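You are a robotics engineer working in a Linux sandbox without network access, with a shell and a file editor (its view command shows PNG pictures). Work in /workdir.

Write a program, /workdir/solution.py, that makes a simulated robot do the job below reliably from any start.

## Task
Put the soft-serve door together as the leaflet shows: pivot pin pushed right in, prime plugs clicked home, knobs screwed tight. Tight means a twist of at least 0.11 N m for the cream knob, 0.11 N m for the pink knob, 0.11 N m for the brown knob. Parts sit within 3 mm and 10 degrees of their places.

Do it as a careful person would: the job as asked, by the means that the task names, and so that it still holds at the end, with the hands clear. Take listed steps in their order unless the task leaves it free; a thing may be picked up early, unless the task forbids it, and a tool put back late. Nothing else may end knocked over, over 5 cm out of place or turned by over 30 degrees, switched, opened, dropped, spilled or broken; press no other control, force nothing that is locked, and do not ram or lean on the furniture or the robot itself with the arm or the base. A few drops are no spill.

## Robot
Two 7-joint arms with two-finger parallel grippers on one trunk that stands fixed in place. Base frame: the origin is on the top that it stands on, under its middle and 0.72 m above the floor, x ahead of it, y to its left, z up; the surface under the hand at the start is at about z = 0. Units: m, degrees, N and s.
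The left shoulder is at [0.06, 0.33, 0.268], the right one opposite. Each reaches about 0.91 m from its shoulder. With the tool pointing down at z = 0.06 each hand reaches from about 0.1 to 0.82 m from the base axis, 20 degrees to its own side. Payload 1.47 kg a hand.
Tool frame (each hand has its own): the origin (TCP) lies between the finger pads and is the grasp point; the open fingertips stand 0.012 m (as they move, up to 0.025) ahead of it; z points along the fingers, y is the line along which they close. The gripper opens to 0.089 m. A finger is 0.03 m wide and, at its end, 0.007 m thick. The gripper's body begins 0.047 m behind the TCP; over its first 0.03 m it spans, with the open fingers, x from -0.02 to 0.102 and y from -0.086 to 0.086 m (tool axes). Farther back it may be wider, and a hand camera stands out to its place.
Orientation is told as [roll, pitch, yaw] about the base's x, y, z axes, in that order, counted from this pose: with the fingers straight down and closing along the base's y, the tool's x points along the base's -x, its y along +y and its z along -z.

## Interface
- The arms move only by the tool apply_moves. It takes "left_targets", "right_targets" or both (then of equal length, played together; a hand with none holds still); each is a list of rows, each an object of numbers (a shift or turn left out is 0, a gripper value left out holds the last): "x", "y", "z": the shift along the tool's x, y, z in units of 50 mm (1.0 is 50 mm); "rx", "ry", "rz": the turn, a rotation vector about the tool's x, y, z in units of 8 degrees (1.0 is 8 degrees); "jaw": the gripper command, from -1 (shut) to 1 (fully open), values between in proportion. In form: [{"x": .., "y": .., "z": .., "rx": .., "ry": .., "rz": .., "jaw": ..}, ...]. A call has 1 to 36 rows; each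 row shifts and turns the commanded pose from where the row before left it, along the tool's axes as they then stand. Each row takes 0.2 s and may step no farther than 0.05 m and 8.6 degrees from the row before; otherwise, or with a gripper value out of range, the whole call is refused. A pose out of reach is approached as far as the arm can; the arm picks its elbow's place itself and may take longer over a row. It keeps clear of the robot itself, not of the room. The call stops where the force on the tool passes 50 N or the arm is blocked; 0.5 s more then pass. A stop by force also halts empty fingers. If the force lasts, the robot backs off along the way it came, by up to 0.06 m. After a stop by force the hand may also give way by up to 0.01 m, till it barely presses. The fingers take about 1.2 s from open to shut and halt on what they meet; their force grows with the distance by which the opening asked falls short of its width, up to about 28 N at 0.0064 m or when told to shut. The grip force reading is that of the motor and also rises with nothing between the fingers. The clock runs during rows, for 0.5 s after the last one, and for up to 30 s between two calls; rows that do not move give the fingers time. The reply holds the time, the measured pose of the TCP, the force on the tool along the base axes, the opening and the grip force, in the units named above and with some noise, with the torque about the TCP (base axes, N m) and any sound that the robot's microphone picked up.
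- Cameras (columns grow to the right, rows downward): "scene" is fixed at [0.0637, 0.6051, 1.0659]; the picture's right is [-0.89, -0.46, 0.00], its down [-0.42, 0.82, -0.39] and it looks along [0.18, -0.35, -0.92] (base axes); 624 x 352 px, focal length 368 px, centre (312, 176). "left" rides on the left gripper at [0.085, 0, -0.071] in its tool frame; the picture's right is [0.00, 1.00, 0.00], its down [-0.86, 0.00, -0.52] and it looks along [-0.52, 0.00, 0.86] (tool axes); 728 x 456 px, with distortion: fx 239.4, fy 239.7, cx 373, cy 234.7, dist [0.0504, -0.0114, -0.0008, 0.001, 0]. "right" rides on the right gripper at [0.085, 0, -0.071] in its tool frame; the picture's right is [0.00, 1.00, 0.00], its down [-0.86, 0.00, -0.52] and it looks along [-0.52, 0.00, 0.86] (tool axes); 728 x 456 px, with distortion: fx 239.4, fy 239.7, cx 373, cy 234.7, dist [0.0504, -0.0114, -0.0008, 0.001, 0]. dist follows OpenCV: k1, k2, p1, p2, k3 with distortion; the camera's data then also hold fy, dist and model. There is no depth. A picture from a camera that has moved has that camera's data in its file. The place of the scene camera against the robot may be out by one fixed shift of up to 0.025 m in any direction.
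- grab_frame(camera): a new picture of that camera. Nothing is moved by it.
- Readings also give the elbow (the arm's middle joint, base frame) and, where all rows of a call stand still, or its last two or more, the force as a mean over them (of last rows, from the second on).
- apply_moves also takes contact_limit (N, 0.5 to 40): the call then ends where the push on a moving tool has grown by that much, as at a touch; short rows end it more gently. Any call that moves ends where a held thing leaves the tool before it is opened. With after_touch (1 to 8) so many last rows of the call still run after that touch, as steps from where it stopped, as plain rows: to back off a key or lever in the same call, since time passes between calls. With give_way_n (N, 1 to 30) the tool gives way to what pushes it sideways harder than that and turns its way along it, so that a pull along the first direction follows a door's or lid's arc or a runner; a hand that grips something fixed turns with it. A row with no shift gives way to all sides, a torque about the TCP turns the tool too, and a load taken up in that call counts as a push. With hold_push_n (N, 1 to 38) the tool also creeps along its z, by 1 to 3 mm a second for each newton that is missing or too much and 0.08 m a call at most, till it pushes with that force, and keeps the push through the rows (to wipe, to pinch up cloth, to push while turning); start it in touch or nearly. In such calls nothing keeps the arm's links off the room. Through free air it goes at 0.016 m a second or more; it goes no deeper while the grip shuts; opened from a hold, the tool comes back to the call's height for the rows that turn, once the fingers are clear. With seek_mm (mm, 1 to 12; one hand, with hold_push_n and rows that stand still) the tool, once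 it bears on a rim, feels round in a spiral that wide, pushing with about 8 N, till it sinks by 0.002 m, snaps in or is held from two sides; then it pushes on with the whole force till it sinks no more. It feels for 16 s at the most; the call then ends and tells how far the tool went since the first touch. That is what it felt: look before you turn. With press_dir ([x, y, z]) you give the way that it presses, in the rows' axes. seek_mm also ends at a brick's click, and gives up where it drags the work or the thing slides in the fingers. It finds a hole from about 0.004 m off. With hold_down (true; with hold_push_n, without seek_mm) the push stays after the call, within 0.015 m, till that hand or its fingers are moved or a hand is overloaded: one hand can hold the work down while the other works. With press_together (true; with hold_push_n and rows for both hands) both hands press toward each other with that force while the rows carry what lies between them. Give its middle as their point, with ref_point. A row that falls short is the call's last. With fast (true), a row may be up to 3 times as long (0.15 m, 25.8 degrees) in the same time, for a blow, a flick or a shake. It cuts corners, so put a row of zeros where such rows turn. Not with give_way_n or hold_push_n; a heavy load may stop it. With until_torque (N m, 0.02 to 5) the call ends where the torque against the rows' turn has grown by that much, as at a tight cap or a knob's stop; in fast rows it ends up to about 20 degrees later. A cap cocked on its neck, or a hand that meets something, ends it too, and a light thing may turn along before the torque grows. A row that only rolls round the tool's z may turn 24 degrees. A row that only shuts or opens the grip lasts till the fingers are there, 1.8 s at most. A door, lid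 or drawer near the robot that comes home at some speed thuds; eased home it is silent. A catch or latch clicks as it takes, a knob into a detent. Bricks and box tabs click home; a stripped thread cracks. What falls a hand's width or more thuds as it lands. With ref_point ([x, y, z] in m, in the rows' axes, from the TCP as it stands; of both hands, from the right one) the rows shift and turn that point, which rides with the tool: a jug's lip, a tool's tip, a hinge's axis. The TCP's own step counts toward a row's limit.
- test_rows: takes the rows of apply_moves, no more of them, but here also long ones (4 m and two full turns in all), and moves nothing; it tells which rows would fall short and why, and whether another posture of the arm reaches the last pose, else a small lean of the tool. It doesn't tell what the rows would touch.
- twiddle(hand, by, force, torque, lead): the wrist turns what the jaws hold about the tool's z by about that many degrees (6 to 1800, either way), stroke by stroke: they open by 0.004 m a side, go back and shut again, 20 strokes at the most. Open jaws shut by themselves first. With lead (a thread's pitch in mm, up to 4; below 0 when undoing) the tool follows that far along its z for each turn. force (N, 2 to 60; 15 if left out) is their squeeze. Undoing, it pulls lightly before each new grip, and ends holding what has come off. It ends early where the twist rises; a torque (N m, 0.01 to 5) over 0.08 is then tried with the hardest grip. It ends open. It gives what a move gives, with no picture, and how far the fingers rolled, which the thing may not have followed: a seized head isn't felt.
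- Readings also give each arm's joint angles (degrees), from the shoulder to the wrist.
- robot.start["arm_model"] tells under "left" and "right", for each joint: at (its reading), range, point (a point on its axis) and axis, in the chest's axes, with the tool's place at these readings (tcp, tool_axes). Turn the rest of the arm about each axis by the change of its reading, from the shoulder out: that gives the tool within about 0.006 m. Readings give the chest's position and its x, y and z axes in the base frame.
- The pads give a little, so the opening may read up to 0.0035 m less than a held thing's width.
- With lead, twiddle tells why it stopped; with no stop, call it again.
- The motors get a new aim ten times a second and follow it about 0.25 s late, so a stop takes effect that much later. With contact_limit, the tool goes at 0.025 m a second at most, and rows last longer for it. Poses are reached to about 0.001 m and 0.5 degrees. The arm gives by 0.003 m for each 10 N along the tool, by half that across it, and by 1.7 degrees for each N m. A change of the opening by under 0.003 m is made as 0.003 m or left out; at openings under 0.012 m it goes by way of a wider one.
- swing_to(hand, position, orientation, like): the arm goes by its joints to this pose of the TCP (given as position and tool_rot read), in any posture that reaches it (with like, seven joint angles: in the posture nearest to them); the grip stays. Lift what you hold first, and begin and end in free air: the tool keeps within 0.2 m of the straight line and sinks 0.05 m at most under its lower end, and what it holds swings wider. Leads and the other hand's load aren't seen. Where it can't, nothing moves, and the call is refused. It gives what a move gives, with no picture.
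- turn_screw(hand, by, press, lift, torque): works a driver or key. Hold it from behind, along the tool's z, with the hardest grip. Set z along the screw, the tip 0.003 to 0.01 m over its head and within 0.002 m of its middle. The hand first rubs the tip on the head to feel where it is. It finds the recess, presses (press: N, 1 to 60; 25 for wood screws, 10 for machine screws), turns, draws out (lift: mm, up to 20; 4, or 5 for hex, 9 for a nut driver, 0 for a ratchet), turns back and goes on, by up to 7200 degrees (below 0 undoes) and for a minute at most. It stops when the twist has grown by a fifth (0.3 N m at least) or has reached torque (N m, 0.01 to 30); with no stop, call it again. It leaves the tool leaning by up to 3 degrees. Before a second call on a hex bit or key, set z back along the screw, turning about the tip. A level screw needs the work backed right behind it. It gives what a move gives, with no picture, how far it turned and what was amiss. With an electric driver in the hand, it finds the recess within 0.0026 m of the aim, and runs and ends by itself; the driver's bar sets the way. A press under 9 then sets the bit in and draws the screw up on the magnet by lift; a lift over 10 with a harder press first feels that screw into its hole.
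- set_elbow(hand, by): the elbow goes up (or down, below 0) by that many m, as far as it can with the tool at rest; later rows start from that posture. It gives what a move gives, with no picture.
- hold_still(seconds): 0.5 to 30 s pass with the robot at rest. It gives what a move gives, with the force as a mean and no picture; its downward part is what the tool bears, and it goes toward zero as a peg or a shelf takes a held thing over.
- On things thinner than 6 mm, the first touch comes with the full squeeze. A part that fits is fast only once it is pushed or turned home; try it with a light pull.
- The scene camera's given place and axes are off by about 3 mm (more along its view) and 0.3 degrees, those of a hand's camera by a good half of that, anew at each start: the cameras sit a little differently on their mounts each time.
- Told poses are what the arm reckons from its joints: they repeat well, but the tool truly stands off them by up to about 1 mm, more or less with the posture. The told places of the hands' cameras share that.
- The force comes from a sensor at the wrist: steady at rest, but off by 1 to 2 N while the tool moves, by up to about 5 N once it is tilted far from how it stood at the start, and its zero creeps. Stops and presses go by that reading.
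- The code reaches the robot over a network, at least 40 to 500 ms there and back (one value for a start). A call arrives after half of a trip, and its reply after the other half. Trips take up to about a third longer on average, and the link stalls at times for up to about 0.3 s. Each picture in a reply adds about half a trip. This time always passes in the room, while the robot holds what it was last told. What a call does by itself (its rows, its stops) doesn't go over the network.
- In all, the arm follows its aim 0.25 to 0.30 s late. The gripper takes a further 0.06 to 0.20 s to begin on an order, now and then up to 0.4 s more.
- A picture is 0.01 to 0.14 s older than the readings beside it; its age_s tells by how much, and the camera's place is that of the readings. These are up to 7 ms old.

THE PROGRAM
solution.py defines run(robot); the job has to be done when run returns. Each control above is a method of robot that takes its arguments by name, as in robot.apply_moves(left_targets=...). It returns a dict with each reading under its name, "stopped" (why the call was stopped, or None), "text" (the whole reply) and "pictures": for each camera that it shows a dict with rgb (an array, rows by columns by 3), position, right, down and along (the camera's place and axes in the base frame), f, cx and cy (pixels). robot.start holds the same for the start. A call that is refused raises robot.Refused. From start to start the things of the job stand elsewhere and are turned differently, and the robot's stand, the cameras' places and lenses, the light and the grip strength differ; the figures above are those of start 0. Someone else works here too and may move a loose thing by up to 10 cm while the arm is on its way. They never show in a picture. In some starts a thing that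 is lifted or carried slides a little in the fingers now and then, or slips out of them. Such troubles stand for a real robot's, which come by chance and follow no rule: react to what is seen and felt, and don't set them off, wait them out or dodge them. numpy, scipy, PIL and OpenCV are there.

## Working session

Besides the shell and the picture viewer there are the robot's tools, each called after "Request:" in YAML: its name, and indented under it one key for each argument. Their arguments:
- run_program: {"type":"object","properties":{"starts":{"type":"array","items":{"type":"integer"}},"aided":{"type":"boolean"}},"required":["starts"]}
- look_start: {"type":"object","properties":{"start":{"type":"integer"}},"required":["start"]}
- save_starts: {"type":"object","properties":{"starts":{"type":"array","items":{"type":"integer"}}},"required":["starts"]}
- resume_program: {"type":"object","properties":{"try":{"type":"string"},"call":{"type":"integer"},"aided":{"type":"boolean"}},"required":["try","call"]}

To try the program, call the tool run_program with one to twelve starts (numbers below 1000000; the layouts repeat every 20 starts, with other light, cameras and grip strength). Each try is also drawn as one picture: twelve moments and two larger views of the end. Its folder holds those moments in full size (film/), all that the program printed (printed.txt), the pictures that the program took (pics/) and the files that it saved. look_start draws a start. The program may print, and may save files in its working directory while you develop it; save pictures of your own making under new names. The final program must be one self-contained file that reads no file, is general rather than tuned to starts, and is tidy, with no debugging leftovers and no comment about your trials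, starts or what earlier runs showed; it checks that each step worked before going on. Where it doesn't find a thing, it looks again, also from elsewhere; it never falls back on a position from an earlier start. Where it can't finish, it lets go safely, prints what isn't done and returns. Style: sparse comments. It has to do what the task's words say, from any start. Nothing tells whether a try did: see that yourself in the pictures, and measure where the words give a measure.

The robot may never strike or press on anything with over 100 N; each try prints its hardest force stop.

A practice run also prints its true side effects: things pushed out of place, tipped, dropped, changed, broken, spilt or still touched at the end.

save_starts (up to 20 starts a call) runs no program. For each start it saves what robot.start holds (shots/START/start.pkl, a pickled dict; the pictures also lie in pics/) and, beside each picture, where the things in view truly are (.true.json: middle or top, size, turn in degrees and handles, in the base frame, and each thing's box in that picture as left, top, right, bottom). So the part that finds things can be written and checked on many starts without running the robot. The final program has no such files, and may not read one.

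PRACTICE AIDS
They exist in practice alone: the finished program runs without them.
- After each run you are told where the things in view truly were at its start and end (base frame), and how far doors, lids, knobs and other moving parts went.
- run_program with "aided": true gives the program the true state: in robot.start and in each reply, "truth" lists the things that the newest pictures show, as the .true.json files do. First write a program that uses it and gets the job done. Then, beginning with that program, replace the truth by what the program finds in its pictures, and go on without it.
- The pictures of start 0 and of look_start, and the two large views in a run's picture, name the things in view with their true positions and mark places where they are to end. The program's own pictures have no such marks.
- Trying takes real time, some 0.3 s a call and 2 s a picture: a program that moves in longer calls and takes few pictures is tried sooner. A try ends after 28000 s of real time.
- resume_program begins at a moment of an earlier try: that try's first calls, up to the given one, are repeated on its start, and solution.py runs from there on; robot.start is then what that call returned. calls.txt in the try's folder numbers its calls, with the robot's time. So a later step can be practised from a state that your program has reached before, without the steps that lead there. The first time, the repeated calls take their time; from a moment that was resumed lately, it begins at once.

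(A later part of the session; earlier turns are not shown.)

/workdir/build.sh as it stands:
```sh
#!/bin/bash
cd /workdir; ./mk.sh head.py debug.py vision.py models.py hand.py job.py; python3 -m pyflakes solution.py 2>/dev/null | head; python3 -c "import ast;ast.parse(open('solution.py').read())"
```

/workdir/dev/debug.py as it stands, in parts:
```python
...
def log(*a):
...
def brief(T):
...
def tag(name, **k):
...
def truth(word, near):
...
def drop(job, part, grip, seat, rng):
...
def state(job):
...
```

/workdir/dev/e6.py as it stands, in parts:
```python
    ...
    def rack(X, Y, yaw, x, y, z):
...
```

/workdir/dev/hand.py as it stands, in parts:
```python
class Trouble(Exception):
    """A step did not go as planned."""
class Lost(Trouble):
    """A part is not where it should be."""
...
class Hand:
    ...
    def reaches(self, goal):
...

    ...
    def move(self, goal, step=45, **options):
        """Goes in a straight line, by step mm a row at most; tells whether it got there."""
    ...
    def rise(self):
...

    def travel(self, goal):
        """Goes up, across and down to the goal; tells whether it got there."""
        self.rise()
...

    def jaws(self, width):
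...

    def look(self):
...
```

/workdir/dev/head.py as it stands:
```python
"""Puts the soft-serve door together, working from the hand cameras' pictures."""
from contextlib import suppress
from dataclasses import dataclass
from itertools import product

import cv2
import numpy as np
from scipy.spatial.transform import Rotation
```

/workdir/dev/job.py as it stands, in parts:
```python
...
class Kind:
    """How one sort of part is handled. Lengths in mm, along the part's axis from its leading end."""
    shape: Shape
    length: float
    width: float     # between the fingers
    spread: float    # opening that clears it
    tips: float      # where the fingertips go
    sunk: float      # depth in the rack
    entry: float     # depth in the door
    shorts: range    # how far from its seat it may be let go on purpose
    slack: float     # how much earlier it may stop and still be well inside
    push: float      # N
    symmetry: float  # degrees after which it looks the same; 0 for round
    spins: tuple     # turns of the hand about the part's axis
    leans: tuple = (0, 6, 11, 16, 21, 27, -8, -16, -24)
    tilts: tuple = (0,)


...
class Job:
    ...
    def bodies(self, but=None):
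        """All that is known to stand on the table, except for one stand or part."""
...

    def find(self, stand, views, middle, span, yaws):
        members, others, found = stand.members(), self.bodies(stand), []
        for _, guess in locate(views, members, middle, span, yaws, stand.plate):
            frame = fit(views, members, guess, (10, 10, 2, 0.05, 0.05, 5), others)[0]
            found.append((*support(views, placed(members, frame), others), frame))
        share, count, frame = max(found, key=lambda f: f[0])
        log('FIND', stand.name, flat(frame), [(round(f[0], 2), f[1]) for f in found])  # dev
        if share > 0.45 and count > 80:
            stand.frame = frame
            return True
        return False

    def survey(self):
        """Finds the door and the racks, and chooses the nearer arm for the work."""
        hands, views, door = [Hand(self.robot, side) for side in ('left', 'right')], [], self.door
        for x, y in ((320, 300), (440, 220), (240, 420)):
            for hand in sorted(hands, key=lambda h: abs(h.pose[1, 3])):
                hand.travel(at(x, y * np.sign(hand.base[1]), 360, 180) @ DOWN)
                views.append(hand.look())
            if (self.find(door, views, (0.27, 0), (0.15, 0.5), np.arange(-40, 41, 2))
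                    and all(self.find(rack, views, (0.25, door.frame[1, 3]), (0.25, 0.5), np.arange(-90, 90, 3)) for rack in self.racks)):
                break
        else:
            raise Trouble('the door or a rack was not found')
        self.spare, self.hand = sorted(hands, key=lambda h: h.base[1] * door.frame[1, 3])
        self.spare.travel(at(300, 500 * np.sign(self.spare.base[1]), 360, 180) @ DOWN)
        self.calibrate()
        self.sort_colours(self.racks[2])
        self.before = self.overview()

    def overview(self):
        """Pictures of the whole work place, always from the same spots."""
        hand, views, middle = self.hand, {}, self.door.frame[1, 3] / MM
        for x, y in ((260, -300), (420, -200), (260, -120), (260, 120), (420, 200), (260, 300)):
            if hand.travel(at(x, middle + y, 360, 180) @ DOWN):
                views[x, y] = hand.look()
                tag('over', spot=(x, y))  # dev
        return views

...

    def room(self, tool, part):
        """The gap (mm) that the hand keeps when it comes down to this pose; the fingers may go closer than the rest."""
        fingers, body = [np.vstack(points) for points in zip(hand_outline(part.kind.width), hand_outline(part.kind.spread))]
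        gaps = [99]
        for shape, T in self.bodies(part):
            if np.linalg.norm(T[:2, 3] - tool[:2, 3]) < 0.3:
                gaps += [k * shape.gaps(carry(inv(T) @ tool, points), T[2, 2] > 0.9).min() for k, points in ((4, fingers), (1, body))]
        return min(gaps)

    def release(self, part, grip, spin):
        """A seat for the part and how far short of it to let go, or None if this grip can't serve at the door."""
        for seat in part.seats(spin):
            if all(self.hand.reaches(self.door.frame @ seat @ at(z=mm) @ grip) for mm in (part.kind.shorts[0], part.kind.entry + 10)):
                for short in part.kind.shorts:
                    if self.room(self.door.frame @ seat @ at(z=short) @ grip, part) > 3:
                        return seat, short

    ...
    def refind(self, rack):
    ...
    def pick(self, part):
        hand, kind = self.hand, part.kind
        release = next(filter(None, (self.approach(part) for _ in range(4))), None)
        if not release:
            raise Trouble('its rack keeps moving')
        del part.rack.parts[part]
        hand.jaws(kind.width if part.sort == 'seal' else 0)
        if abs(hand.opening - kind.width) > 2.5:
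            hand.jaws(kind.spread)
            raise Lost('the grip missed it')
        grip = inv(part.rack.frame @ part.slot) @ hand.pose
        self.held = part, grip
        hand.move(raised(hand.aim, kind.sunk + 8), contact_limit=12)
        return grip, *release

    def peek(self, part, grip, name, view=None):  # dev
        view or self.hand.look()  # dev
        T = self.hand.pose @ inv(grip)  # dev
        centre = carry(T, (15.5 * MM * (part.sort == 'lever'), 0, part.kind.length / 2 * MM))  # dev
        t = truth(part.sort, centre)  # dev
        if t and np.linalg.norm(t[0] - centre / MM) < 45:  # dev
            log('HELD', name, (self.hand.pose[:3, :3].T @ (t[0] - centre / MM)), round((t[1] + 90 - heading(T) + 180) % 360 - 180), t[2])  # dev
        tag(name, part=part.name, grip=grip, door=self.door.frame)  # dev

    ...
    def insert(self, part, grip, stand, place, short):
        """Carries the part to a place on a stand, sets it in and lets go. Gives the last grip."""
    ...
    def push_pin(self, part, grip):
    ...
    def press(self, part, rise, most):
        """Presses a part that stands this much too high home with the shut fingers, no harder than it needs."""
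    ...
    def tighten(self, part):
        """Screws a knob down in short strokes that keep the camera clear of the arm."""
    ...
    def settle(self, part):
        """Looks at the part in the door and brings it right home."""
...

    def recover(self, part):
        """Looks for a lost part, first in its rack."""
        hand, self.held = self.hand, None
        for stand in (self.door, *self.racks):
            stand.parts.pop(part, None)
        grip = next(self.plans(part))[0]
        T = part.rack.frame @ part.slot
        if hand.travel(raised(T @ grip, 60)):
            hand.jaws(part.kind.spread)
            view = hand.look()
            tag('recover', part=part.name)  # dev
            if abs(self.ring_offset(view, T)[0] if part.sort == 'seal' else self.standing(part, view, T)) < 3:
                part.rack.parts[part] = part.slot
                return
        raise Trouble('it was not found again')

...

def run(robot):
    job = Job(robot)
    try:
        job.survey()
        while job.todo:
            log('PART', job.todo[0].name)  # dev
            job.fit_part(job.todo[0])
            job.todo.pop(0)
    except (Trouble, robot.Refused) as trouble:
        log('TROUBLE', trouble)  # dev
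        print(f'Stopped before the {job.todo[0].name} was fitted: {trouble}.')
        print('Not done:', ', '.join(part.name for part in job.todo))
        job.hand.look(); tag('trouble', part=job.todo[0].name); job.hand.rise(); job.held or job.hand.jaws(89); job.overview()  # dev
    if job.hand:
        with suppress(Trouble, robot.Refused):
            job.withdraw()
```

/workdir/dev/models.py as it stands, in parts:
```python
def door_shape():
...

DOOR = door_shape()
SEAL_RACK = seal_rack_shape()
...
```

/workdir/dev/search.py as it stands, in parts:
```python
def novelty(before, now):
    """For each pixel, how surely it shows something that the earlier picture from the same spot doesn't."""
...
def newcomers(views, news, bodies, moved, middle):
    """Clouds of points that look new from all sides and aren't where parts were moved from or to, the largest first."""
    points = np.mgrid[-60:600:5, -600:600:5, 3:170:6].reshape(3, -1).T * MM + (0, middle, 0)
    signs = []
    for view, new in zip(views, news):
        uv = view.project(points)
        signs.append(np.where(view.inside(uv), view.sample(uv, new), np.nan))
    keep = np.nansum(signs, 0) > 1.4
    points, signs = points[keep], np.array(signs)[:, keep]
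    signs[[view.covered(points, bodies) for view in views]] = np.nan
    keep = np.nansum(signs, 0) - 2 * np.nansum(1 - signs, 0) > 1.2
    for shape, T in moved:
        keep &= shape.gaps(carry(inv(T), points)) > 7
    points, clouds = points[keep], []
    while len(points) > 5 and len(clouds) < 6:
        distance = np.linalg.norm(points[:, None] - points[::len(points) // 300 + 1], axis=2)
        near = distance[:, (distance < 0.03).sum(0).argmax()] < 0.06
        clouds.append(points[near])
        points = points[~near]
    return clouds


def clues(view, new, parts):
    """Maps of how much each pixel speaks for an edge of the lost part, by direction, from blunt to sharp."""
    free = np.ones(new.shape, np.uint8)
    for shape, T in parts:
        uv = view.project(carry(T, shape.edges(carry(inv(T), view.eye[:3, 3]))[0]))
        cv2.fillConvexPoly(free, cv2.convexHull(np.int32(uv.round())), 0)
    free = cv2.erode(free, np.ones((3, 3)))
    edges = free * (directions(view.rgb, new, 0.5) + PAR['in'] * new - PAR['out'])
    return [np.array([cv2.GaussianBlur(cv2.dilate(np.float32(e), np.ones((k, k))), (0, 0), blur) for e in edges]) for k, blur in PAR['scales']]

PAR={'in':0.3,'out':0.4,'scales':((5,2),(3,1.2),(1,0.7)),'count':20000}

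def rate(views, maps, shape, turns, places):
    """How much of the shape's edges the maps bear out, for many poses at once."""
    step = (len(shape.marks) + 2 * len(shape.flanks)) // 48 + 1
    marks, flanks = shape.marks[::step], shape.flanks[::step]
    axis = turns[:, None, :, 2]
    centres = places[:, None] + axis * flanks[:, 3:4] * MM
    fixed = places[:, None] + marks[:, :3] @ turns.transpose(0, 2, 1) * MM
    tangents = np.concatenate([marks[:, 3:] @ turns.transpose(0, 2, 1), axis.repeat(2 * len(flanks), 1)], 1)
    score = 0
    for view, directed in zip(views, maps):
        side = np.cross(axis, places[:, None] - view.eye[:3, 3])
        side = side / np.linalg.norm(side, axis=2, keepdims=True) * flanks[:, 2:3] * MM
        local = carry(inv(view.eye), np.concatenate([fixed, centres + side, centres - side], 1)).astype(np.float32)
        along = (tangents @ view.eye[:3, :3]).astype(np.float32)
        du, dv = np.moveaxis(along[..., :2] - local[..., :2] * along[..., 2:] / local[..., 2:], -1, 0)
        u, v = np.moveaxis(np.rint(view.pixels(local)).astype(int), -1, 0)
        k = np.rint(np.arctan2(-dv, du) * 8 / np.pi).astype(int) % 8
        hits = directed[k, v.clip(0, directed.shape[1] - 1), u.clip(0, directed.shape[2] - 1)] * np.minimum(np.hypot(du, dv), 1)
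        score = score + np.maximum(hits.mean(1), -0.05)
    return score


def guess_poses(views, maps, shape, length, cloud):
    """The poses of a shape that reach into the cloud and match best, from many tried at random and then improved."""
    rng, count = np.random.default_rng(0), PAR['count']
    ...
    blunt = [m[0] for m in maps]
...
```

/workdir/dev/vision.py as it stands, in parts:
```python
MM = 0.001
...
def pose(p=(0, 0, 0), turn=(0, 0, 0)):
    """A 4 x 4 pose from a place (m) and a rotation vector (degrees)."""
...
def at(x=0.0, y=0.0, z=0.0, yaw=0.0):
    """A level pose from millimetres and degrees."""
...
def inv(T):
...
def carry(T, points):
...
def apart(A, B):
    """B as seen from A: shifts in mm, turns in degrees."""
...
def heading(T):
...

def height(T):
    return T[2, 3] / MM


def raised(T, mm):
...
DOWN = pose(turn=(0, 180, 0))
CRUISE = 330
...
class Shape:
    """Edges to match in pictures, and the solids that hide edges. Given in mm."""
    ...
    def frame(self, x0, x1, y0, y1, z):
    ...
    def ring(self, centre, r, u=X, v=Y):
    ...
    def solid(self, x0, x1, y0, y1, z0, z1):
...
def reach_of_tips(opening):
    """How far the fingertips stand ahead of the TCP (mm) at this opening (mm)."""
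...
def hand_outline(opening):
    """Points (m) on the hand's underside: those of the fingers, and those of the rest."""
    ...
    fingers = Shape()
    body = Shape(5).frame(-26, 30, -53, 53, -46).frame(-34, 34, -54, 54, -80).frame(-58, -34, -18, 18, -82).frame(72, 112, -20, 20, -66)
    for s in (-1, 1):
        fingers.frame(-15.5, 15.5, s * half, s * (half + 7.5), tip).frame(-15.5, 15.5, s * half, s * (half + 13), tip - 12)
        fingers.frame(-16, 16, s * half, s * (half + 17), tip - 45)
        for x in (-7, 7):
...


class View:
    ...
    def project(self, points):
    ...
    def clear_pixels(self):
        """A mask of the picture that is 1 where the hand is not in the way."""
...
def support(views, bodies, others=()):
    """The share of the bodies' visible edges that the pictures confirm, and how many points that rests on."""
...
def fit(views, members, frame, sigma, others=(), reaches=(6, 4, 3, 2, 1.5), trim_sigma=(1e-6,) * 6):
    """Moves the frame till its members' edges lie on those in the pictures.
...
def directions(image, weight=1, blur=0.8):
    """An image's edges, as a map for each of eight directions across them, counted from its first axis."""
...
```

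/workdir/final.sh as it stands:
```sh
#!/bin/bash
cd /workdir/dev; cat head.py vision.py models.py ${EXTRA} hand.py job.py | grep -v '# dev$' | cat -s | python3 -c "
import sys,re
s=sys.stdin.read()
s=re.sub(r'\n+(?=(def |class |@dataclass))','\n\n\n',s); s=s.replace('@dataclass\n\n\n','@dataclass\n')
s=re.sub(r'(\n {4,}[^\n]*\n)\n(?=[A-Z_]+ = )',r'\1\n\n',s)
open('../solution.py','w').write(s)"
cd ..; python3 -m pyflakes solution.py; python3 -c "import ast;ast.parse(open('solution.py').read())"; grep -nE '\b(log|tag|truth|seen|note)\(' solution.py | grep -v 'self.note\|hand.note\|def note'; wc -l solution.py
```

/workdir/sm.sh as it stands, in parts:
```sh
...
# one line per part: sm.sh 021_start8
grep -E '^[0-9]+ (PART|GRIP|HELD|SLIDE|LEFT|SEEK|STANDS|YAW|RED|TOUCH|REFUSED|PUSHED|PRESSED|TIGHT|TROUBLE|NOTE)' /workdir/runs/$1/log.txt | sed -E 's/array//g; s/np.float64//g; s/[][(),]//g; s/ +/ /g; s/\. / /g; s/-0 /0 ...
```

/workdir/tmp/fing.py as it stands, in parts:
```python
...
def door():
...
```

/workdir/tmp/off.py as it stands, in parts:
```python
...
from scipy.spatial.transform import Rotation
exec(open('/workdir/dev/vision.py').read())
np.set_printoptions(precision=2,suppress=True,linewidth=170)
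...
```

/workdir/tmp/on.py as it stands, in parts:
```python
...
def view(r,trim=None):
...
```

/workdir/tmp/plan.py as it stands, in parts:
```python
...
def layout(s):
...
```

```bash
cd /workdir; cp dev/search.py dev/search_v2.py; python3 - <<'EOF'
p='dev/search.py'; s=open(p).read()
s=s[:s.index("def clues(")]+'''def clues(view, new, parts):
    """Maps of how much each pixel speaks for an edge of the lost part, by direction, from blunt to sharp."""
    free = np.ones(new.shape, np.uint8)
    for shape, T in parts:
        uv = view.project(carry(T, shape.edges(carry(inv(T), view.eye[:3, 3]))[0]))
        cv2.fillConvexPoly(free, cv2.convexHull(np.int32(uv.round())), 0)
    edges = cv2.erode(free, np.ones((3, 3))) * (directions(view.rgb, new, 0.5) + 0.3 * new - 0.4)
    return [np.array([cv2.GaussianBlur(cv2.dilate(np.float32(e), np.ones((k, k))), (0, 0), blur) for e in edges], np.float16)
            for k, blur in ((5, 2), (3, 1.2), (1, 0.7))]


'''+s[s.index("def rate("):s.index("def guess_poses(")]+'''def scatter(cloud, length, rng, count=20000):
    """Random poses, most of them lying, of a part that reaches into the cloud."""
    angles = np.c_[rng.uniform(0, 360, count), rng.normal(90, 20, count), rng.uniform(0, 360, count)]
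    angles[::6, 1] = np.degrees(np.arccos(rng.uniform(-1, 1, len(angles[::6]))))
    turns = Rotation.from_euler('ZYZ', angles, degrees=True).as_matrix()
    return turns, rng.choice(cloud, count) - turns[:, :, 2] * rng.uniform(0, length * MM, (count, 1))


def variants(T, length, rng, count=8000):
    """Random poses close to T, rolled about the part's axis and turned end for end."""
    angles = np.c_[rng.uniform(0, 360, count), rng.normal(0, 6, count) + rng.choice((0, 180), count), rng.uniform(0, 360, count)]
    turns = T[:3, :3] @ Rotation.from_euler('ZYZ', angles, degrees=True).as_matrix()
    middles = rng.normal(0, 3 * MM, (count, 3)) + carry(T, Z * length / 2 * MM)
    return turns, middles - turns[:, :, 2] * length / 2 * MM


def best_pose(views, maps, shape, length, poses, rng):
    """Improves the likeliest of many poses by ever smaller random steps. Gives the best one's score, and that pose."""
    turns, places = poses
    blunt = [m[0] for m in maps]
    scores = np.concatenate([rate(views, blunt, shape, turns[i:i + 5000], places[i:i + 5000]) for i in range(0, len(turns), 5000)])
    for keep, mm, level in ((300, 6, 0), (200, 4, 0), (150, 4, 1), (100, 3, 1), (80, 2, 1), (60, 2, 2), (40, 1, 2), (30, 1, 2)):
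        best = np.argsort(-scores)[:keep]
        twist = rng.normal(0, mm / (length / 2 + 15), (keep, 24, 3)) * (1, 1, 3)
        shift = rng.normal(0, 0.7 * mm * MM, (keep, 24, 3))
        twist[:, 0] = shift[:, 0] = 0
        tried = turns[best, None] @ Rotation.from_rotvec(twist.reshape(-1, 3)).as_matrix().reshape(keep, -1, 3, 3)
        spots = places[best, None] + shift + (turns[best, None] - tried)[..., 2] * length / 2 * MM
        rated = rate(views, [m[level] for m in maps], shape, tried.reshape(-1, 3, 3), spots.reshape(-1, 3)).reshape(keep, -1)
        won = np.arange(keep), rated.argmax(1)
        turns, places, scores = tried[won], spots[won], rated[won]
    i = scores.argmax()
    return scores[i], np.r_[np.c_[turns[i], places[i]], [[0, 0, 0, 1]]]
'''
s=s.replace("np.mgrid[-60:600:5, -600:600:5, 3:170:6]","np.mgrid[-30:660:5, -600:600:5, 3:170:6]")
open(p,'w').write(s)

p='dev/vision.py'; s=open(p).read()
s=s.replace(""".frame(72, 112, -20, 20, -66)
""",""".frame(72, 112, -20, 20, -66)
    for z in (-130, -180, -230):
        body.ring((0, 0, z), 48)
""")
s=s.replace('''def height(T):''','''def slant(T):
    """The angle (degrees) between a pose's z axis and the upright."""
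    return np.degrees(np.arccos(np.clip(T[2, 2], -1, 1)))


def height(T):''')
open(p,'w').write(s)

p='dev/models.py'; s=open(p).read()
s=s.replace('''DOOR = door_shape()''','''def leaflet_zone():
    """Where the leaflet may stand, in the door's frame."""
    s = Shape()
    for z in range(0, 270, 45):
        s.solid(120 + 0.73 * z, 450, -310, 310, z, z + 45)
    return s


DOOR = door_shape()
LEAFLET_ZONE = leaflet_zone()''')
open(p,'w').write(s)

p='dev/job.py'; s=open(p).read()
s=s.replace("    tips: float      # where the fingertips go\n","    tips: float      # where the fingertips go\n    waist: float     # middle of the stretch that can be gripped\n")
for k,t,w in (('SEAL','-4',2),('LINER','81.6',85),('VALVE','68',70),('LEVER','27',47),('PIN','103',103),('CARD','42',50),('PLUG','25',31),('KNOB','24',35)):
    import re
    s,n=re.subn(rf"(Kind\({k}, [\d.]+, [\d.]+, [\d.]+, {t}),",rf"\1, {w},",s); assert n==1,k
s=s.replace("((260, -300), (420, -200), (260, -120), (260, 120), (420, 200), (260, 300))","((260, -300), (450, -330), (450, -110), (260, -110), (260, 110), (450, 110), (450, 330), (260, 300))")
s=s.replace("        self.before = self.overview()\n","        self.before = self.overview(), self.layout()\n")
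s=s.replace('''    def find(self''','''    def layout(self):
        """Each stand and each part on it, with its shape and pose."""
        stands = (self.door, *self.racks)
        return {**{s: (s.shape, s.frame) for s in stands}, **{p: (p.kind.shape, s.frame @ T) for s in stands for p, T in s.parts.items()}}

    def find(self''')
old=s[s.index("    def room("):s.index("    def release(")]
s=s.replace(old,'''    def room(self, tool, part):
        """The gap (mm) that the hand keeps when it comes down to this pose; the fingers may go closer than the rest."""
        fingers, body = [carry(tool, np.vstack(points)) for points in zip(hand_outline(part.kind.width), hand_outline(part.kind.spread))]
        gaps = [4 * fingers[:, 2].min() / MM, body[:, 2].min() / MM]
        for shape, T in self.bodies(part):
            if np.linalg.norm(T[:2, 3] - tool[:2, 3]) < 0.35:
                gaps += [k * shape.gaps(carry(inv(T), points), T[2, 2] > 0.9).min() for k, points in ((4, fingers), (1, body))]
        return min(gaps)

''')
old=s[s.index("    def recover("):s.index("def run(robot):")]
s=s.replace(old,'''    def mount(self, part):
        grip, seat, short = self.pick(part)
        grip = self.insert(part, grip, self.door, seat, short)
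        if part.sort == 'pin':
            self.push_pin(part, grip)
        elif part.sort == 'plug':
            self.press(part, 16, 37)
        elif part.sort == 'knob':
            self.tighten(part)

    def fit_part(self, part):
        """Takes the part from wherever it is to its seat in the door."""
        for _ in range(12):
            try:
                if self.held:
                    self.insert(*self.held, part.rack, part.slot, 0)
                elif part in part.rack.parts:
                    self.mount(part)
                elif part in self.door.parts:
                    return self.settle(part)
                else:
                    Rescue(self, part).step()
            except Stuck:
                log('NOTE stuck')  # dev
                continue
            except Lost as lost:
                log('NOTE', lost)  # dev
                self.held = None
                for stand in (self.door, part.rack):
                    stand.parts.pop(part, None)
        raise Trouble('all attempts failed')

    def withdraw(self):
        """Lays down whatever is still in the fingers and takes the hand clear."""
        if self.held:
            Rescue(self, self.held[0]).lay_down()
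        self.hand.travel(self.door.frame @ at(90, 0, 360, 180) @ DOWN)


class Rescue:
    """Finds a part that fell and brings it back to its rack, by way of the bare table if one grip can't do it."""

    def __init__(self, job, part):
        self.job, self.hand, self.part, self.kind = job, job.hand, part, part.kind
        self.rng = np.random.default_rng(len(part.name))

    def leaflet_gap(self, tool):
        points = carry(inv(self.job.door.frame) @ tool, np.vstack(hand_outline(89)))
        return LEAFLET_ZONE.gaps(points).min()

    def close_ups(self, T):
        hand, views = self.hand, []
        x, y, z = carry(T, Z * self.kind.length / 2 * MM) / MM
        outward = np.degrees(np.arctan2(y * MM - hand.base[1], x * MM - hand.base[0]))
        for yaw in outward + np.array((110, 180, 250)):
            spots = [at(x, y, up, yaw) @ DOWN for up in np.arange(z + 100, CRUISE + 40, 20)]
            spot = next((s for s in spots if self.job.room(s, self.part) > 45 and self.leaflet_gap(s) > 10 and hand.reaches(s)), None)
            if spot is not None and hand.travel(spot):
                views.append(hand.look())
                tag('close', part=self.part.name, guess=T, state=state(self.job))  # dev
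        return views

    def confirm(self, guess):
        """The part's exact pose, if pictures from close by show it about there."""
        shape, length, views = self.kind.shape, self.kind.length, self.close_ups(guess)
        if len(views) < 2:
            return None
        parts = [body for thing, body in self.job.layout().items() if isinstance(thing, Part)]
        maps = [clues(view, view.clear_pixels(), parts) for view in views]
        guesses = [guess, best_pose(views, maps, shape, length, variants(guess, length, self.rng), self.rng)[1]]
        others = self.job.bodies()
        fits = [fit(views, [(shape, np.eye(4))], T, (3, 3, 3, 4, 4, 8), others, (4, 3, 2, 1.5))[0] for T in guesses]
        share, T = max(((support(views, [(shape, T)], others)[0], T) for T in fits), key=lambda f: f[0])
        centre = carry(T, (15.5 * MM * (self.part.sort == 'lever'), 0, length / 2 * MM))  # dev
        log('CONFIRM', round(share, 2), centre / MM, round(slant(T)), truth(self.part.sort, centre))  # dev
        tag('close', found=T, share=share)  # dev
        return T if share > 0.52 else None

    def guesses(self):
        """Where the part may be: in its rack, or wherever something new shows."""
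        job, shape, length = self.job, self.kind.shape, self.kind.length
        job.refind(self.part.rack)
        yield self.part.rack.frame @ self.part.slot
        (before, old), now, new = job.before, job.overview(), job.layout()
        moved = [thing for thing in old if thing not in new or np.abs(old[thing][1] - new[thing][1]).max() > 0.02]
        arrived = [new[thing] for thing in moved if thing in new]
        views, news = zip(*[(view, novelty(before[spot], view)) for spot, view in now.items() if spot in before])
        clouds = newcomers(views, news, job.bodies(), [old[thing] for thing in moved] + arrived, job.door.frame[1, 3])
        maps = [clues(view, changed, arrived) for view, changed in zip(views, news)]
        found = [best_pose(views, maps, shape, length, scatter(cloud, length, self.rng), self.rng) for cloud in clouds]
        tag('over', state=state(job), lost=self.part.name)  # dev
        log('GUESSES', [(round(float(s), 2), *(carry(T, Z * length / 2 * MM) / MM).round().astype(int).tolist()) for s, T in sorted(found, key=lambda f: -f[0])])  # dev
        yield from (T for _, T in sorted(found, key=lambda f: -f[0])[:4])

    def grips(self, T):
        """The ways to take the part where it lies, best first, each with its spin about the part's axis."""
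        kind, options = self.kind, []
        level = np.degrees(np.arctan2(T[2, 1], T[2, 0]))
        leans, offsets = range(-165, 181, 15), list(product((0, 8, -8, 10.5, -10.5), (9, 6.5, 4.5)))
        if self.part.sort == 'seal':
            leans, offsets = (0, 180), [(0, deep) for deep in (6, 3, 1.2)]
        for spin, lean in product(level + np.arange(0, 360, 15), leans):
            pivot = at(z=kind.waist, yaw=spin + 180) @ DOWN @ pose(turn=-lean * Y)
            steep, roll = slant(T @ pivot @ DOWN), np.degrees(np.arcsin(abs((T @ pivot)[2, 1])))
            for across, deep in offsets * (steep < 55 and roll < 20):
                cost = 0.1 * steep + 0.4 * roll - 3 * min(deep, 15.5 - abs(across)) + 0.1 * abs(across)
                options.append((cost, spin, pivot @ at(across, 0, deep - reach_of_tips(kind.width))))
        rated = []
        for cost, spin, grip in options:
            room = self.job.room(T @ grip, self.part)
            if room > 2.5:
                rated.append((cost + 2 * max(0, 8 - room) + 10 * (self.leaflet_gap(T @ grip) < 5), spin, grip))
        return [option[1:] for option in sorted(rated, key=lambda option: option[0])]

    def bare_spot(self):
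        job = self.job
        inward = -np.sign(self.hand.base[1])
        spots = [job.door.frame @ at(x, inward * y) for x in range(160, 300, 20) for y in range(380, 460, 20)]
        return max(spots, key=lambda spot: min(shape.gaps(carry(inv(T), spot[None, :3, 3]), True)[0] for shape, T in job.bodies()) - 300 * spot[0, 3])

    def places(self, goal, spin):
        """The part's poses that serve a goal: in the rack, standing on the table or lying on it."""
        part, turns = self.part, np.arange(0, 360, 15)
        if goal == 'rack':
            return [part.rack.frame @ part.slot @ at(yaw=turn) for turn in ((0,) if self.kind.symmetry == 360 else turns - spin)]
        spot = self.bare_spot()
        if goal == 'stand':
            return [spot @ at(yaw=turn) for turn in turns]
        lying = at(z=self.kind.width / 2 + 15) @ pose(turn=90 * Y) @ at(z=-self.kind.waist)
        return [spot @ at(yaw=turn) @ lying @ at(yaw=side - spin) for turn in turns[::2] for side in (0, 180)]

    def place_for(self, goal, spin, grip):
        def awkward(place):
            tool = place @ grip
            return slant(tool @ DOWN) + 0.02 * abs(heading(tool) % 360 - 180)

        for place in sorted(self.places(goal, spin), key=awkward):
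            if slant(place @ grip @ DOWN) < 55 and self.job.room(place @ grip, self.part) > 4 and self.hand.reaches(place @ grip):
                return place

    def plans(self, T):
        grips = [(spin, grip) for spin, grip in self.grips(T)[:60] if self.hand.reaches(T @ grip)]
        for goal in ('rack', 'stand', 'lie'):
            for spin, grip in grips:
                place = self.place_for(goal, spin, grip)
                if place is not None:
                    log('PLAN', goal, len(grips), 'grip', apart(at(z=self.kind.waist, yaw=spin + 180) @ DOWN, grip @ at(z=reach_of_tips(self.kind.width))), 'pick', brief(T @ grip), 'put', brief(place @ grip))  # dev
                    yield grip, goal, place

    def set_down(self, place, grip):
        hand = self.hand
        if hand.travel(raised(place @ grip, 60)):
            hand.move(raised(place @ grip, 10), contact_limit=3)
            hand.move(raised(place @ grip, -25), 1.5, contact_limit=2)
            hand.jaws(self.kind.spread)
            self.job.held = None

    def lay_down(self):
        grip = self.job.held[1]
        self.set_down(self.bare_spot() @ at(yaw=180) @ DOWN @ at(z=-self.kind.length) @ inv(grip), grip)

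    def step(self):
        job, hand, part, kind = self.job, self.hand, self.part, self.kind
        hand.rise()
        hand.jaws(89)
        T = next((T for T in map(self.confirm, self.guesses()) if T is not None), None)
        if T is None:
            raise Trouble('it was not found again')
        if part.sort == 'seal' and slant(T) > 90:
            T = T @ at(z=kind.length) @ DOWN
        off = inv(part.rack.frame @ part.slot) @ T
        if np.linalg.norm(off[:3, 3]) < 3.5 * MM and slant(off) < 8:
            if part.sort == 'seal':
                part.slot = part.slot @ at(*off[:2, 3] / MM)
            if part.sort == 'valve':
                part.slot = part.slot @ at(yaw=(heading(off) + 90) % 180 - 90)
            part.rack.parts[part] = part.slot
            return
        for grip, goal, place in islice(self.plans(T), 6):
            if hand.travel(raised(T @ grip, 70)):
                hand.jaws(kind.spread)
                hand.move(T @ grip, contact_limit=4)
                if height(hand.pose) < height(T @ grip) + 2:
                    break
                log('TOUCH')  # dev
        else:
            raise Trouble('it lies where the fingers can not take it')
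        grip = job.take(part, T)
        if goal == 'rack':
            job.insert(part, grip, part.rack, inv(part.rack.frame) @ place, 0)
            del part.rack.parts[part]
        else:
            self.set_down(place, grip)


''')
old=s[s.index("        del part.rack.parts[part]\n        hand.jaws(kind.width if"):s.index("    def peek(")]
s=s.replace(old,'''        del part.rack.parts[part]
        return self.take(part, part.rack.frame @ part.slot), *release

    def take(self, part, T):
        """Shuts the fingers on the part at the pose T and lifts it. Gives the grip."""
        hand, kind = self.hand, part.kind
        hand.jaws(kind.width if part.sort == 'seal' else 0)
        if abs(hand.opening - kind.width) > 2.5:
            hand.jaws(kind.spread)
            raise Lost('the grip missed it')
        self.held = part, inv(T) @ hand.pose
        hand.move(raised(hand.aim, kind.sunk + 8), contact_limit=12)
        return self.held[1]

''')
s=s.replace("""        hand, kind = self.hand, part.kind
        release = next""","""        release = next""")
open(p,'w').write(s)
p='dev/head.py'; s=open(p).read(); open(p,'w').write(s.replace("import product","import islice, product"))
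EOF
sed -i 's/vision.py models.py hand.py/vision.py models.py search.py hand.py/' build.sh; sed -i 's/${EXTRA}/search.py/' final.sh
cat > dev/e23.py <<'EOF'


def run(robot):
    job = Job(robot)
    job.survey()
    hand = job.hand
    rng = np.random.default_rng(int(abs(job.racks[0].frame[0, 3]) * 1e6))
    order = [0, 3, 6, 9, 12, 15, 18]
    for i in order:
        part = job.todo[i]
        log('PART', part.name)
        try:
            try:
                grip, seat, short = job.pick(part)
                drop(job, part, grip, seat, rng)
            except Lost: pass
            job.held = None
            robot.hold_still(seconds=2)
            for _ in range(5):
                try:
                    if job.held: job.insert(*job.held, part.rack, part.slot, 0)
                    elif part in part.rack.parts: log('NOTE RESCUED'); break
                    else: Rescue(job, part).step()
                except Stuck: log('NOTE stuck')
                except Lost as l: log('NOTE', l); job.held = None
            if job.held: hand.rise(); hand.jaws(89); job.held = None
        except (Trouble, robot.Refused) as t:
            log('TROUBLE', t); hand.rise(); hand.jaws(89); job.held = None
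EOF
sed -i 's/PUSHED|PRESSED/DROP|CONFIRM|GUESSES|PLAN|PUSHED|PRESSED/' sm.sh
./mk.sh head.py debug.py vision.py models.py search.py hand.py job.py e23.py; python3 -c "exec(open('solution.py').read().replace('log.txt','/dev/null'))"
```

```text
(no output)
```

Request:
run_program:
  starts: [41,45,48,54]
  aided: true

```text
start 41: the program crashed; ended at 93 s after 70 calls; force stops 0; side effects: none; picture: runs/041_start41/film.png
truly, at the start (base frame, m): spout seal middle [0.327, 0.556, 0.021], turned -109.0 degrees; spout liner middle [0.108, 0.602, 0.052], turned -76.0 degrees; draw valve middle [0.055, 0.589, 0.048], turned -76.0 degrees; draw lever middle [0.201, 0.009, 0.042], turned -77.0 degrees; spout seal middle [0.309, 0.504, 0.021], turned -109.0 degrees; spout liner middle [0.121, 0.549, 0.052], turned -76.0 degrees; draw valve middle [0.067, 0.536, 0.048], turned -76.0 degrees; draw lever middle [0.213, -0.044, 0.042], turned -77.0 degrees; spout seal middle [0.291, 0.452, 0.021], turned -109.0 degrees; spout liner middle [0.134, 0.495, 0.052], turned -76.0 degrees; draw valve middle [0.08, 0.482, 0.048], turned -76.0 degrees; draw lever middle [0.225, -0.098, 0.042], turned -77.0 degrees; pivot pin middle [0.321, -0.023, 0.032], turned 26.0 degrees; vanilla card middle [0.153, -0.099, 0.045], turned -77.0 degrees; chocolate card middle [0.136, -0.021, 0.045], turned -77.0 degrees; cream knob middle [0.266, -0.032, 0.039], turned -77.0 degrees
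truly, at the end (base frame, m): draw valve middle [0.055, 0.589, 0.048], turned -76.0 degrees; draw lever middle [0.201, 0.009, 0.042], turned -77.0 degrees; spout seal middle [0.309, 0.504, 0.021], turned -109.0 degrees; spout liner middle [0.121, 0.549, 0.052], turned -76.0 degrees; draw valve middle [0.067, 0.536, 0.048], turned -76.0 degrees; draw lever middle [0.213, -0.044, 0.042], turned -77.0 degrees; spout seal middle [0.291, 0.452, 0.021], turned -109.0 degrees; spout liner middle [0.134, 0.495, 0.052], turned -76.0 degrees; draw valve middle [0.08, 0.482, 0.048], turned -76.0 degrees; draw lever middle [0.225, -0.098, 0.042], turned -77.0 degrees; pivot pin middle [0.321, -0.023, 0.032], turned 26.0 degrees; vanilla card middle [0.153, -0.099, 0.045], turned -77.0 degrees; chocolate card middle [0.136, -0.021, 0.045], turned -77.0 degrees; cream knob middle [0.266, -0.032, 0.039], turned -77.0 degrees; pink knob middle [0.278, -0.086, 0.039], turned -77.0 degrees; brown knob middle [0.254, 0.021, 0.039], turned -77.0 degrees
Traceback (most recent call last):
  File "solution.py", line 1500, in run
    else: Rescue(job, part).step()
          ~~~~~~~~~~~~~~~~~~~~~~^^
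  File "solution.py", line 1445, in step
    for grip, goal, place in islice(self.plans(T), 6):
                             ~~~~~~^^^^^^^^^^^^^^^^^^
  File "solution.py", line 1408, in plans
    grips = [(spin, grip) for spin, grip in self.grips(T)[:60] if self.hand.reaches(T @ grip)]
                                            ~~~~~~~~~~^^^
  File "solution.py", line 1371, in grips
    for across, deep in offsets * (steep < 55 and roll < 20):
                        ~~~~~~~~^~~~~~~~~~~~~~~~~~~~~~~~~~~~
TypeError: can't multiply sequence by non-int of type 'numpy.bool'

start 45: the program crashed; ended at 112 s after 68 calls; force stops 0; side effects: none; picture: runs/041_start45/film.png
truly, at the start (base frame, m): spout seal middle [0.384, 0.039, 0.021], turned -109.0 degrees; spout liner middle [0.215, 0.117, 0.052], turned -88.0 degrees; draw valve middle [0.16, 0.115, 0.048], turned -88.0 degrees; draw lever middle [0.192, -0.467, 0.042], turned -98.0 degrees; spout seal middle [0.366, -0.013, 0.021], turned -109.0 degrees; spout liner middle [0.217, 0.062, 0.052], turned -88.0 degrees; draw valve middle [0.162, 0.06, 0.048], turned -88.0 degrees; draw lever middle [0.184, -0.522, 0.042], turned -98.0 degrees; spout seal middle [0.348, -0.064, 0.021], turned -109.0 degrees; spout liner middle [0.219, 0.007, 0.052], turned -88.0 degrees; draw valve middle [0.164, 0.005, 0.048], turned -88.0 degrees; draw lever middle [0.176, -0.576, 0.042], turned -98.0 degrees; pivot pin middle [0.292, -0.541, 0.032], turned 5.0 degrees; vanilla card middle [0.108, -0.551, 0.045], turned -98.0 degrees; chocolate card middle [0.12, -0.472, 0.045], turned -98.0 degrees; cream knob middle [0.238, -0.53, 0.039], turned -98.0 degrees
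truly, at the end (base frame, m): spout seal middle [0.76, 0.111, 0.002], turned -142.0 degrees; spout liner middle [0.215, 0.117, 0.052], turned -88.0 degrees; draw valve middle [0.16, 0.115, 0.048], turned -88.0 degrees; draw lever middle [0.192, -0.467, 0.042], turned -98.0 degrees; spout seal middle [0.365, -0.013, 0.021], turned -109.0 degrees; spout liner middle [0.217, 0.062, 0.052], turned -88.0 degrees; draw valve middle [0.162, 0.06, 0.048], turned -88.0 degrees; draw lever middle [0.184, -0.522, 0.042], turned -98.0 degrees; spout seal middle [0.347, -0.065, 0.021], turned -109.0 degrees; spout liner middle [0.219, 0.007, 0.052], turned -88.0 degrees; draw valve middle [0.164, 0.005, 0.048], turned -88.0 degrees; draw lever middle [0.176, -0.576, 0.042], turned -98.0 degrees; pivot pin middle [0.292, -0.541, 0.032], turned 5.0 degrees; vanilla card middle [0.108, -0.551, 0.045], turned -98.0 degrees; chocolate card middle [0.12, -0.472, 0.045], turned -98.0 degrees; cream knob middle [0.238, -0.53, 0.039], turned -98.0 degrees
Traceback (most recent call last):
  File "solution.py", line 1500, in run
    else: Rescue(job, part).step()
          ~~~~~~~~~~~~~~~~~~~~~~^^
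  File "solution.py", line 1445, in step
    for grip, goal, place in islice(self.plans(T), 6):
                             ~~~~~~^^^^^^^^^^^^^^^^^^
  File "solution.py", line 1408, in plans
    grips = [(spin, grip) for spin, grip in self.grips(T)[:60] if self.hand.reaches(T @ grip)]
                                            ~~~~~~~~~~^^^
  File "solution.py", line 1371, in grips
    for across, deep in offsets * (steep < 55 and roll < 20):
                        ~~~~~~~~^~~~~~~~~~~~~~~~~~~~~~~~~~~~
TypeError: can't multiply sequence by non-int of type 'numpy.bool'

start 48: the program crashed; ended at 103 s after 68 calls; force stops 0; side effects: none; picture: runs/041_start48/film.png
truly, at the start (base frame, m): spout seal middle [0.384, 0.522, 0.021], turned -95.0 degrees; spout liner middle [0.125, 0.579, 0.052], turned -89.0 degrees; draw valve middle [0.07, 0.578, 0.048], turned -89.0 degrees; draw lever middle [0.23, -0.028, 0.042], turned -88.0 degrees; spout seal middle [0.379, 0.467, 0.021], turned -95.0 degrees; spout liner middle [0.126, 0.524, 0.052], turned -89.0 degrees; draw valve middle [0.071, 0.523, 0.048], turned -89.0 degrees; draw lever middle [0.233, -0.083, 0.042], turned -88.0 degrees; spout seal middle [0.375, 0.412, 0.021], turned -95.0 degrees; spout liner middle [0.127, 0.469, 0.052], turned -89.0 degrees; draw valve middle [0.072, 0.468, 0.048], turned -89.0 degrees; draw lever middle [0.235, -0.138, 0.042], turned -88.0 degrees; pivot pin middle [0.342, -0.082, 0.032], turned 16.0 degrees; vanilla card middle [0.164, -0.126, 0.045], turned -88.0 degrees; chocolate card middle [0.161, -0.046, 0.045], turned -88.0 degrees; cream knob middle [0.287, -0.081, 0.039], turned -88.0 degrees
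truly, at the end (base frame, m): spout seal middle [0.608, 0.628, 0.016], turned -159.0 degrees; spout liner middle [0.125, 0.579, 0.052], turned -89.0 degrees; draw valve middle [0.07, 0.578, 0.048], turned -89.0 degrees; draw lever middle [0.23, -0.028, 0.042], turned -88.0 degrees; spout seal middle [0.379, 0.467, 0.021], turned -95.0 degrees; spout liner middle [0.126, 0.524, 0.052], turned -89.0 degrees; draw valve middle [0.071, 0.523, 0.048], turned -89.0 degrees; draw lever middle [0.233, -0.083, 0.042], turned -88.0 degrees; spout seal middle [0.375, 0.412, 0.021], turned -95.0 degrees; spout liner middle [0.127, 0.469, 0.052], turned -89.0 degrees; draw valve middle [0.072, 0.468, 0.048], turned -89.0 degrees; draw lever middle [0.235, -0.138, 0.042], turned -88.0 degrees; pivot pin middle [0.342, -0.082, 0.032], turned 16.0 degrees; vanilla card middle [0.164, -0.126, 0.045], turned -88.0 degrees; chocolate card middle [0.161, -0.046, 0.045], turned -88.0 degrees; cream knob middle [0.287, -0.081, 0.039], turned -88.0 degrees
Traceback (most recent call last):
  File "solution.py", line 1500, in run
    else: Rescue(job, part).step()
          ~~~~~~~~~~~~~~~~~~~~~~^^
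  File "solution.py", line 1445, in step
    for grip, goal, place in islice(self.plans(T), 6):
                             ~~~~~~^^^^^^^^^^^^^^^^^^
  File "solution.py", line 1408, in plans
    grips = [(spin, grip) for spin, grip in self.grips(T)[:60] if self.hand.reaches(T @ grip)]
                                            ~~~~~~~~~~^^^
  File "solution.py", line 1371, in grips
    for across, deep in offsets * (steep < 55 and roll < 20):
                        ~~~~~~~~^~~~~~~~~~~~~~~~~~~~~~~~~~~~
TypeError: can't multiply sequence by non-int of type 'numpy.bool'

start 54: the program crashed; ended at 95 s after 66 calls; force stops 0; side effects: none; picture: runs/041_start54/film.png
truly, at the start (base frame, m): spout seal middle [0.327, 0.18, 0.021], turned -89.0 degrees; spout liner middle [0.189, 0.196, 0.052], turned -71.0 degrees; draw valve middle [0.136, 0.178, 0.048], turned -71.0 degrees; draw lever middle [0.209, -0.424, 0.042], turned -71.0 degrees; spout seal middle [0.327, 0.125, 0.021], turned -89.0 degrees; spout liner middle [0.206, 0.144, 0.052], turned -71.0 degrees; draw valve middle [0.154, 0.126, 0.048], turned -71.0 degrees; draw lever middle [0.227, -0.476, 0.042], turned -71.0 degrees; spout seal middle [0.328, 0.07, 0.021], turned -89.0 degrees; spout liner middle [0.224, 0.091, 0.052], turned -71.0 degrees; draw valve middle [0.172, 0.074, 0.048], turned -71.0 degrees; draw lever middle [0.245, -0.528, 0.042], turned -71.0 degrees; pivot pin middle [0.332, -0.444, 0.032], turned 33.0 degrees; vanilla card middle [0.173, -0.537, 0.045], turned -71.0 degrees; chocolate card middle [0.148, -0.461, 0.045], turned -71.0 degrees; cream knob middle [0.279, -0.459, 0.039], turned -71.0 degrees
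truly, at the end (base frame, m): spout seal middle [0.364, 0.086, 0.01], turned -59.0 degrees; spout liner middle [0.189, 0.196, 0.052], turned -71.0 degrees; draw valve middle [0.136, 0.178, 0.048], turned -71.0 degrees; spout seal middle [0.327, 0.125, 0.021], turned -89.0 degrees; spout liner middle [0.206, 0.144, 0.052], turned -71.0 degrees; draw valve middle [0.154, 0.126, 0.048], turned -71.0 degrees; draw lever middle [0.227, -0.476, 0.042], turned -71.0 degrees; spout seal middle [0.328, 0.07, 0.021], turned -89.0 degrees; spout liner middle [0.224, 0.091, 0.052], turned -71.0 degrees; draw valve middle [0.172, 0.074, 0.048], turned -71.0 degrees; draw lever middle [0.245, -0.528, 0.042], turned -71.0 degrees; vanilla card middle [0.173, -0.537, 0.045], turned -71.0 degrees; chocolate card middle [0.148, -0.461, 0.045], turned -71.0 degrees; cream knob middle [0.279, -0.459, 0.039], turned -71.0 degrees; prime plug middle [0.098, 0.136, 0.039], turned -71.0 degrees; prime plug middle [0.116, 0.083, 0.039], turned -71.0 degrees
Traceback (most recent call last):
  File "solution.py", line 1500, in run
    else: Rescue(job, part).step()
          ~~~~~~~~~~~~~~~~~~~~~~^^
  File "solution.py", line 1445, in step
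    for grip, goal, place in islice(self.plans(T), 6):
                             ~~~~~~^^^^^^^^^^^^^^^^^^
  File "solution.py", line 1408, in plans
    grips = [(spin, grip) for spin, grip in self.grips(T)[:60] if self.hand.reaches(T @ grip)]
                                            ~~~~~~~~~~^^^
  File "solution.py", line 1371, in grips
    for across, deep in offsets * (steep < 55 and roll < 20):
                        ~~~~~~~~^~~~~~~~~~~~~~~~~~~~~~~~~~~~
TypeError: can't multiply sequence by non-int of type 'numpy.bool'
```

```bash
cd /workdir; sed -i 's/for across, deep in offsets \* (steep < 55 and roll < 20):/for across, deep in offsets if steep < 55 and roll < 20 else ():/' dev/job.py
sed -i 's/except (Trouble, robot.Refused) as t:/except Exception as t:\n            import traceback; isinstance(t, Trouble) or log(traceback.format_exc())/' dev/e23.py
./mk.sh head.py debug.py vision.py models.py search.py hand.py job.py e23.py; for s in 41 45 48 54; do ./sm.sh 041_start$s; done
```

```text
l seal:|DROP left seal 0.94 255.5 311.5 309.9|CONFIRM 0.86 325.9 555.6 7.2 111 309 504 21 -109 0|


l seal:|DROP left seal 0.77 253 -171.1 330 |CONFIRM 1 379.1 39.5 2 105 365 -13 21 -109 0|


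l seal:|DROP left seal 0.81 301 365.4 329.7|CONFIRM 0.6 379.8 523.4 7.6 103 379 467 21 -95 0|

REFUSED 450 179.9 360 0 0 180 |
l seal:|DROP left seal 0.81 262.4 -28.5 330.1|CONFIRM 0.7 333.6 179.2 7.1 111 327 125 21 -89 0|
```

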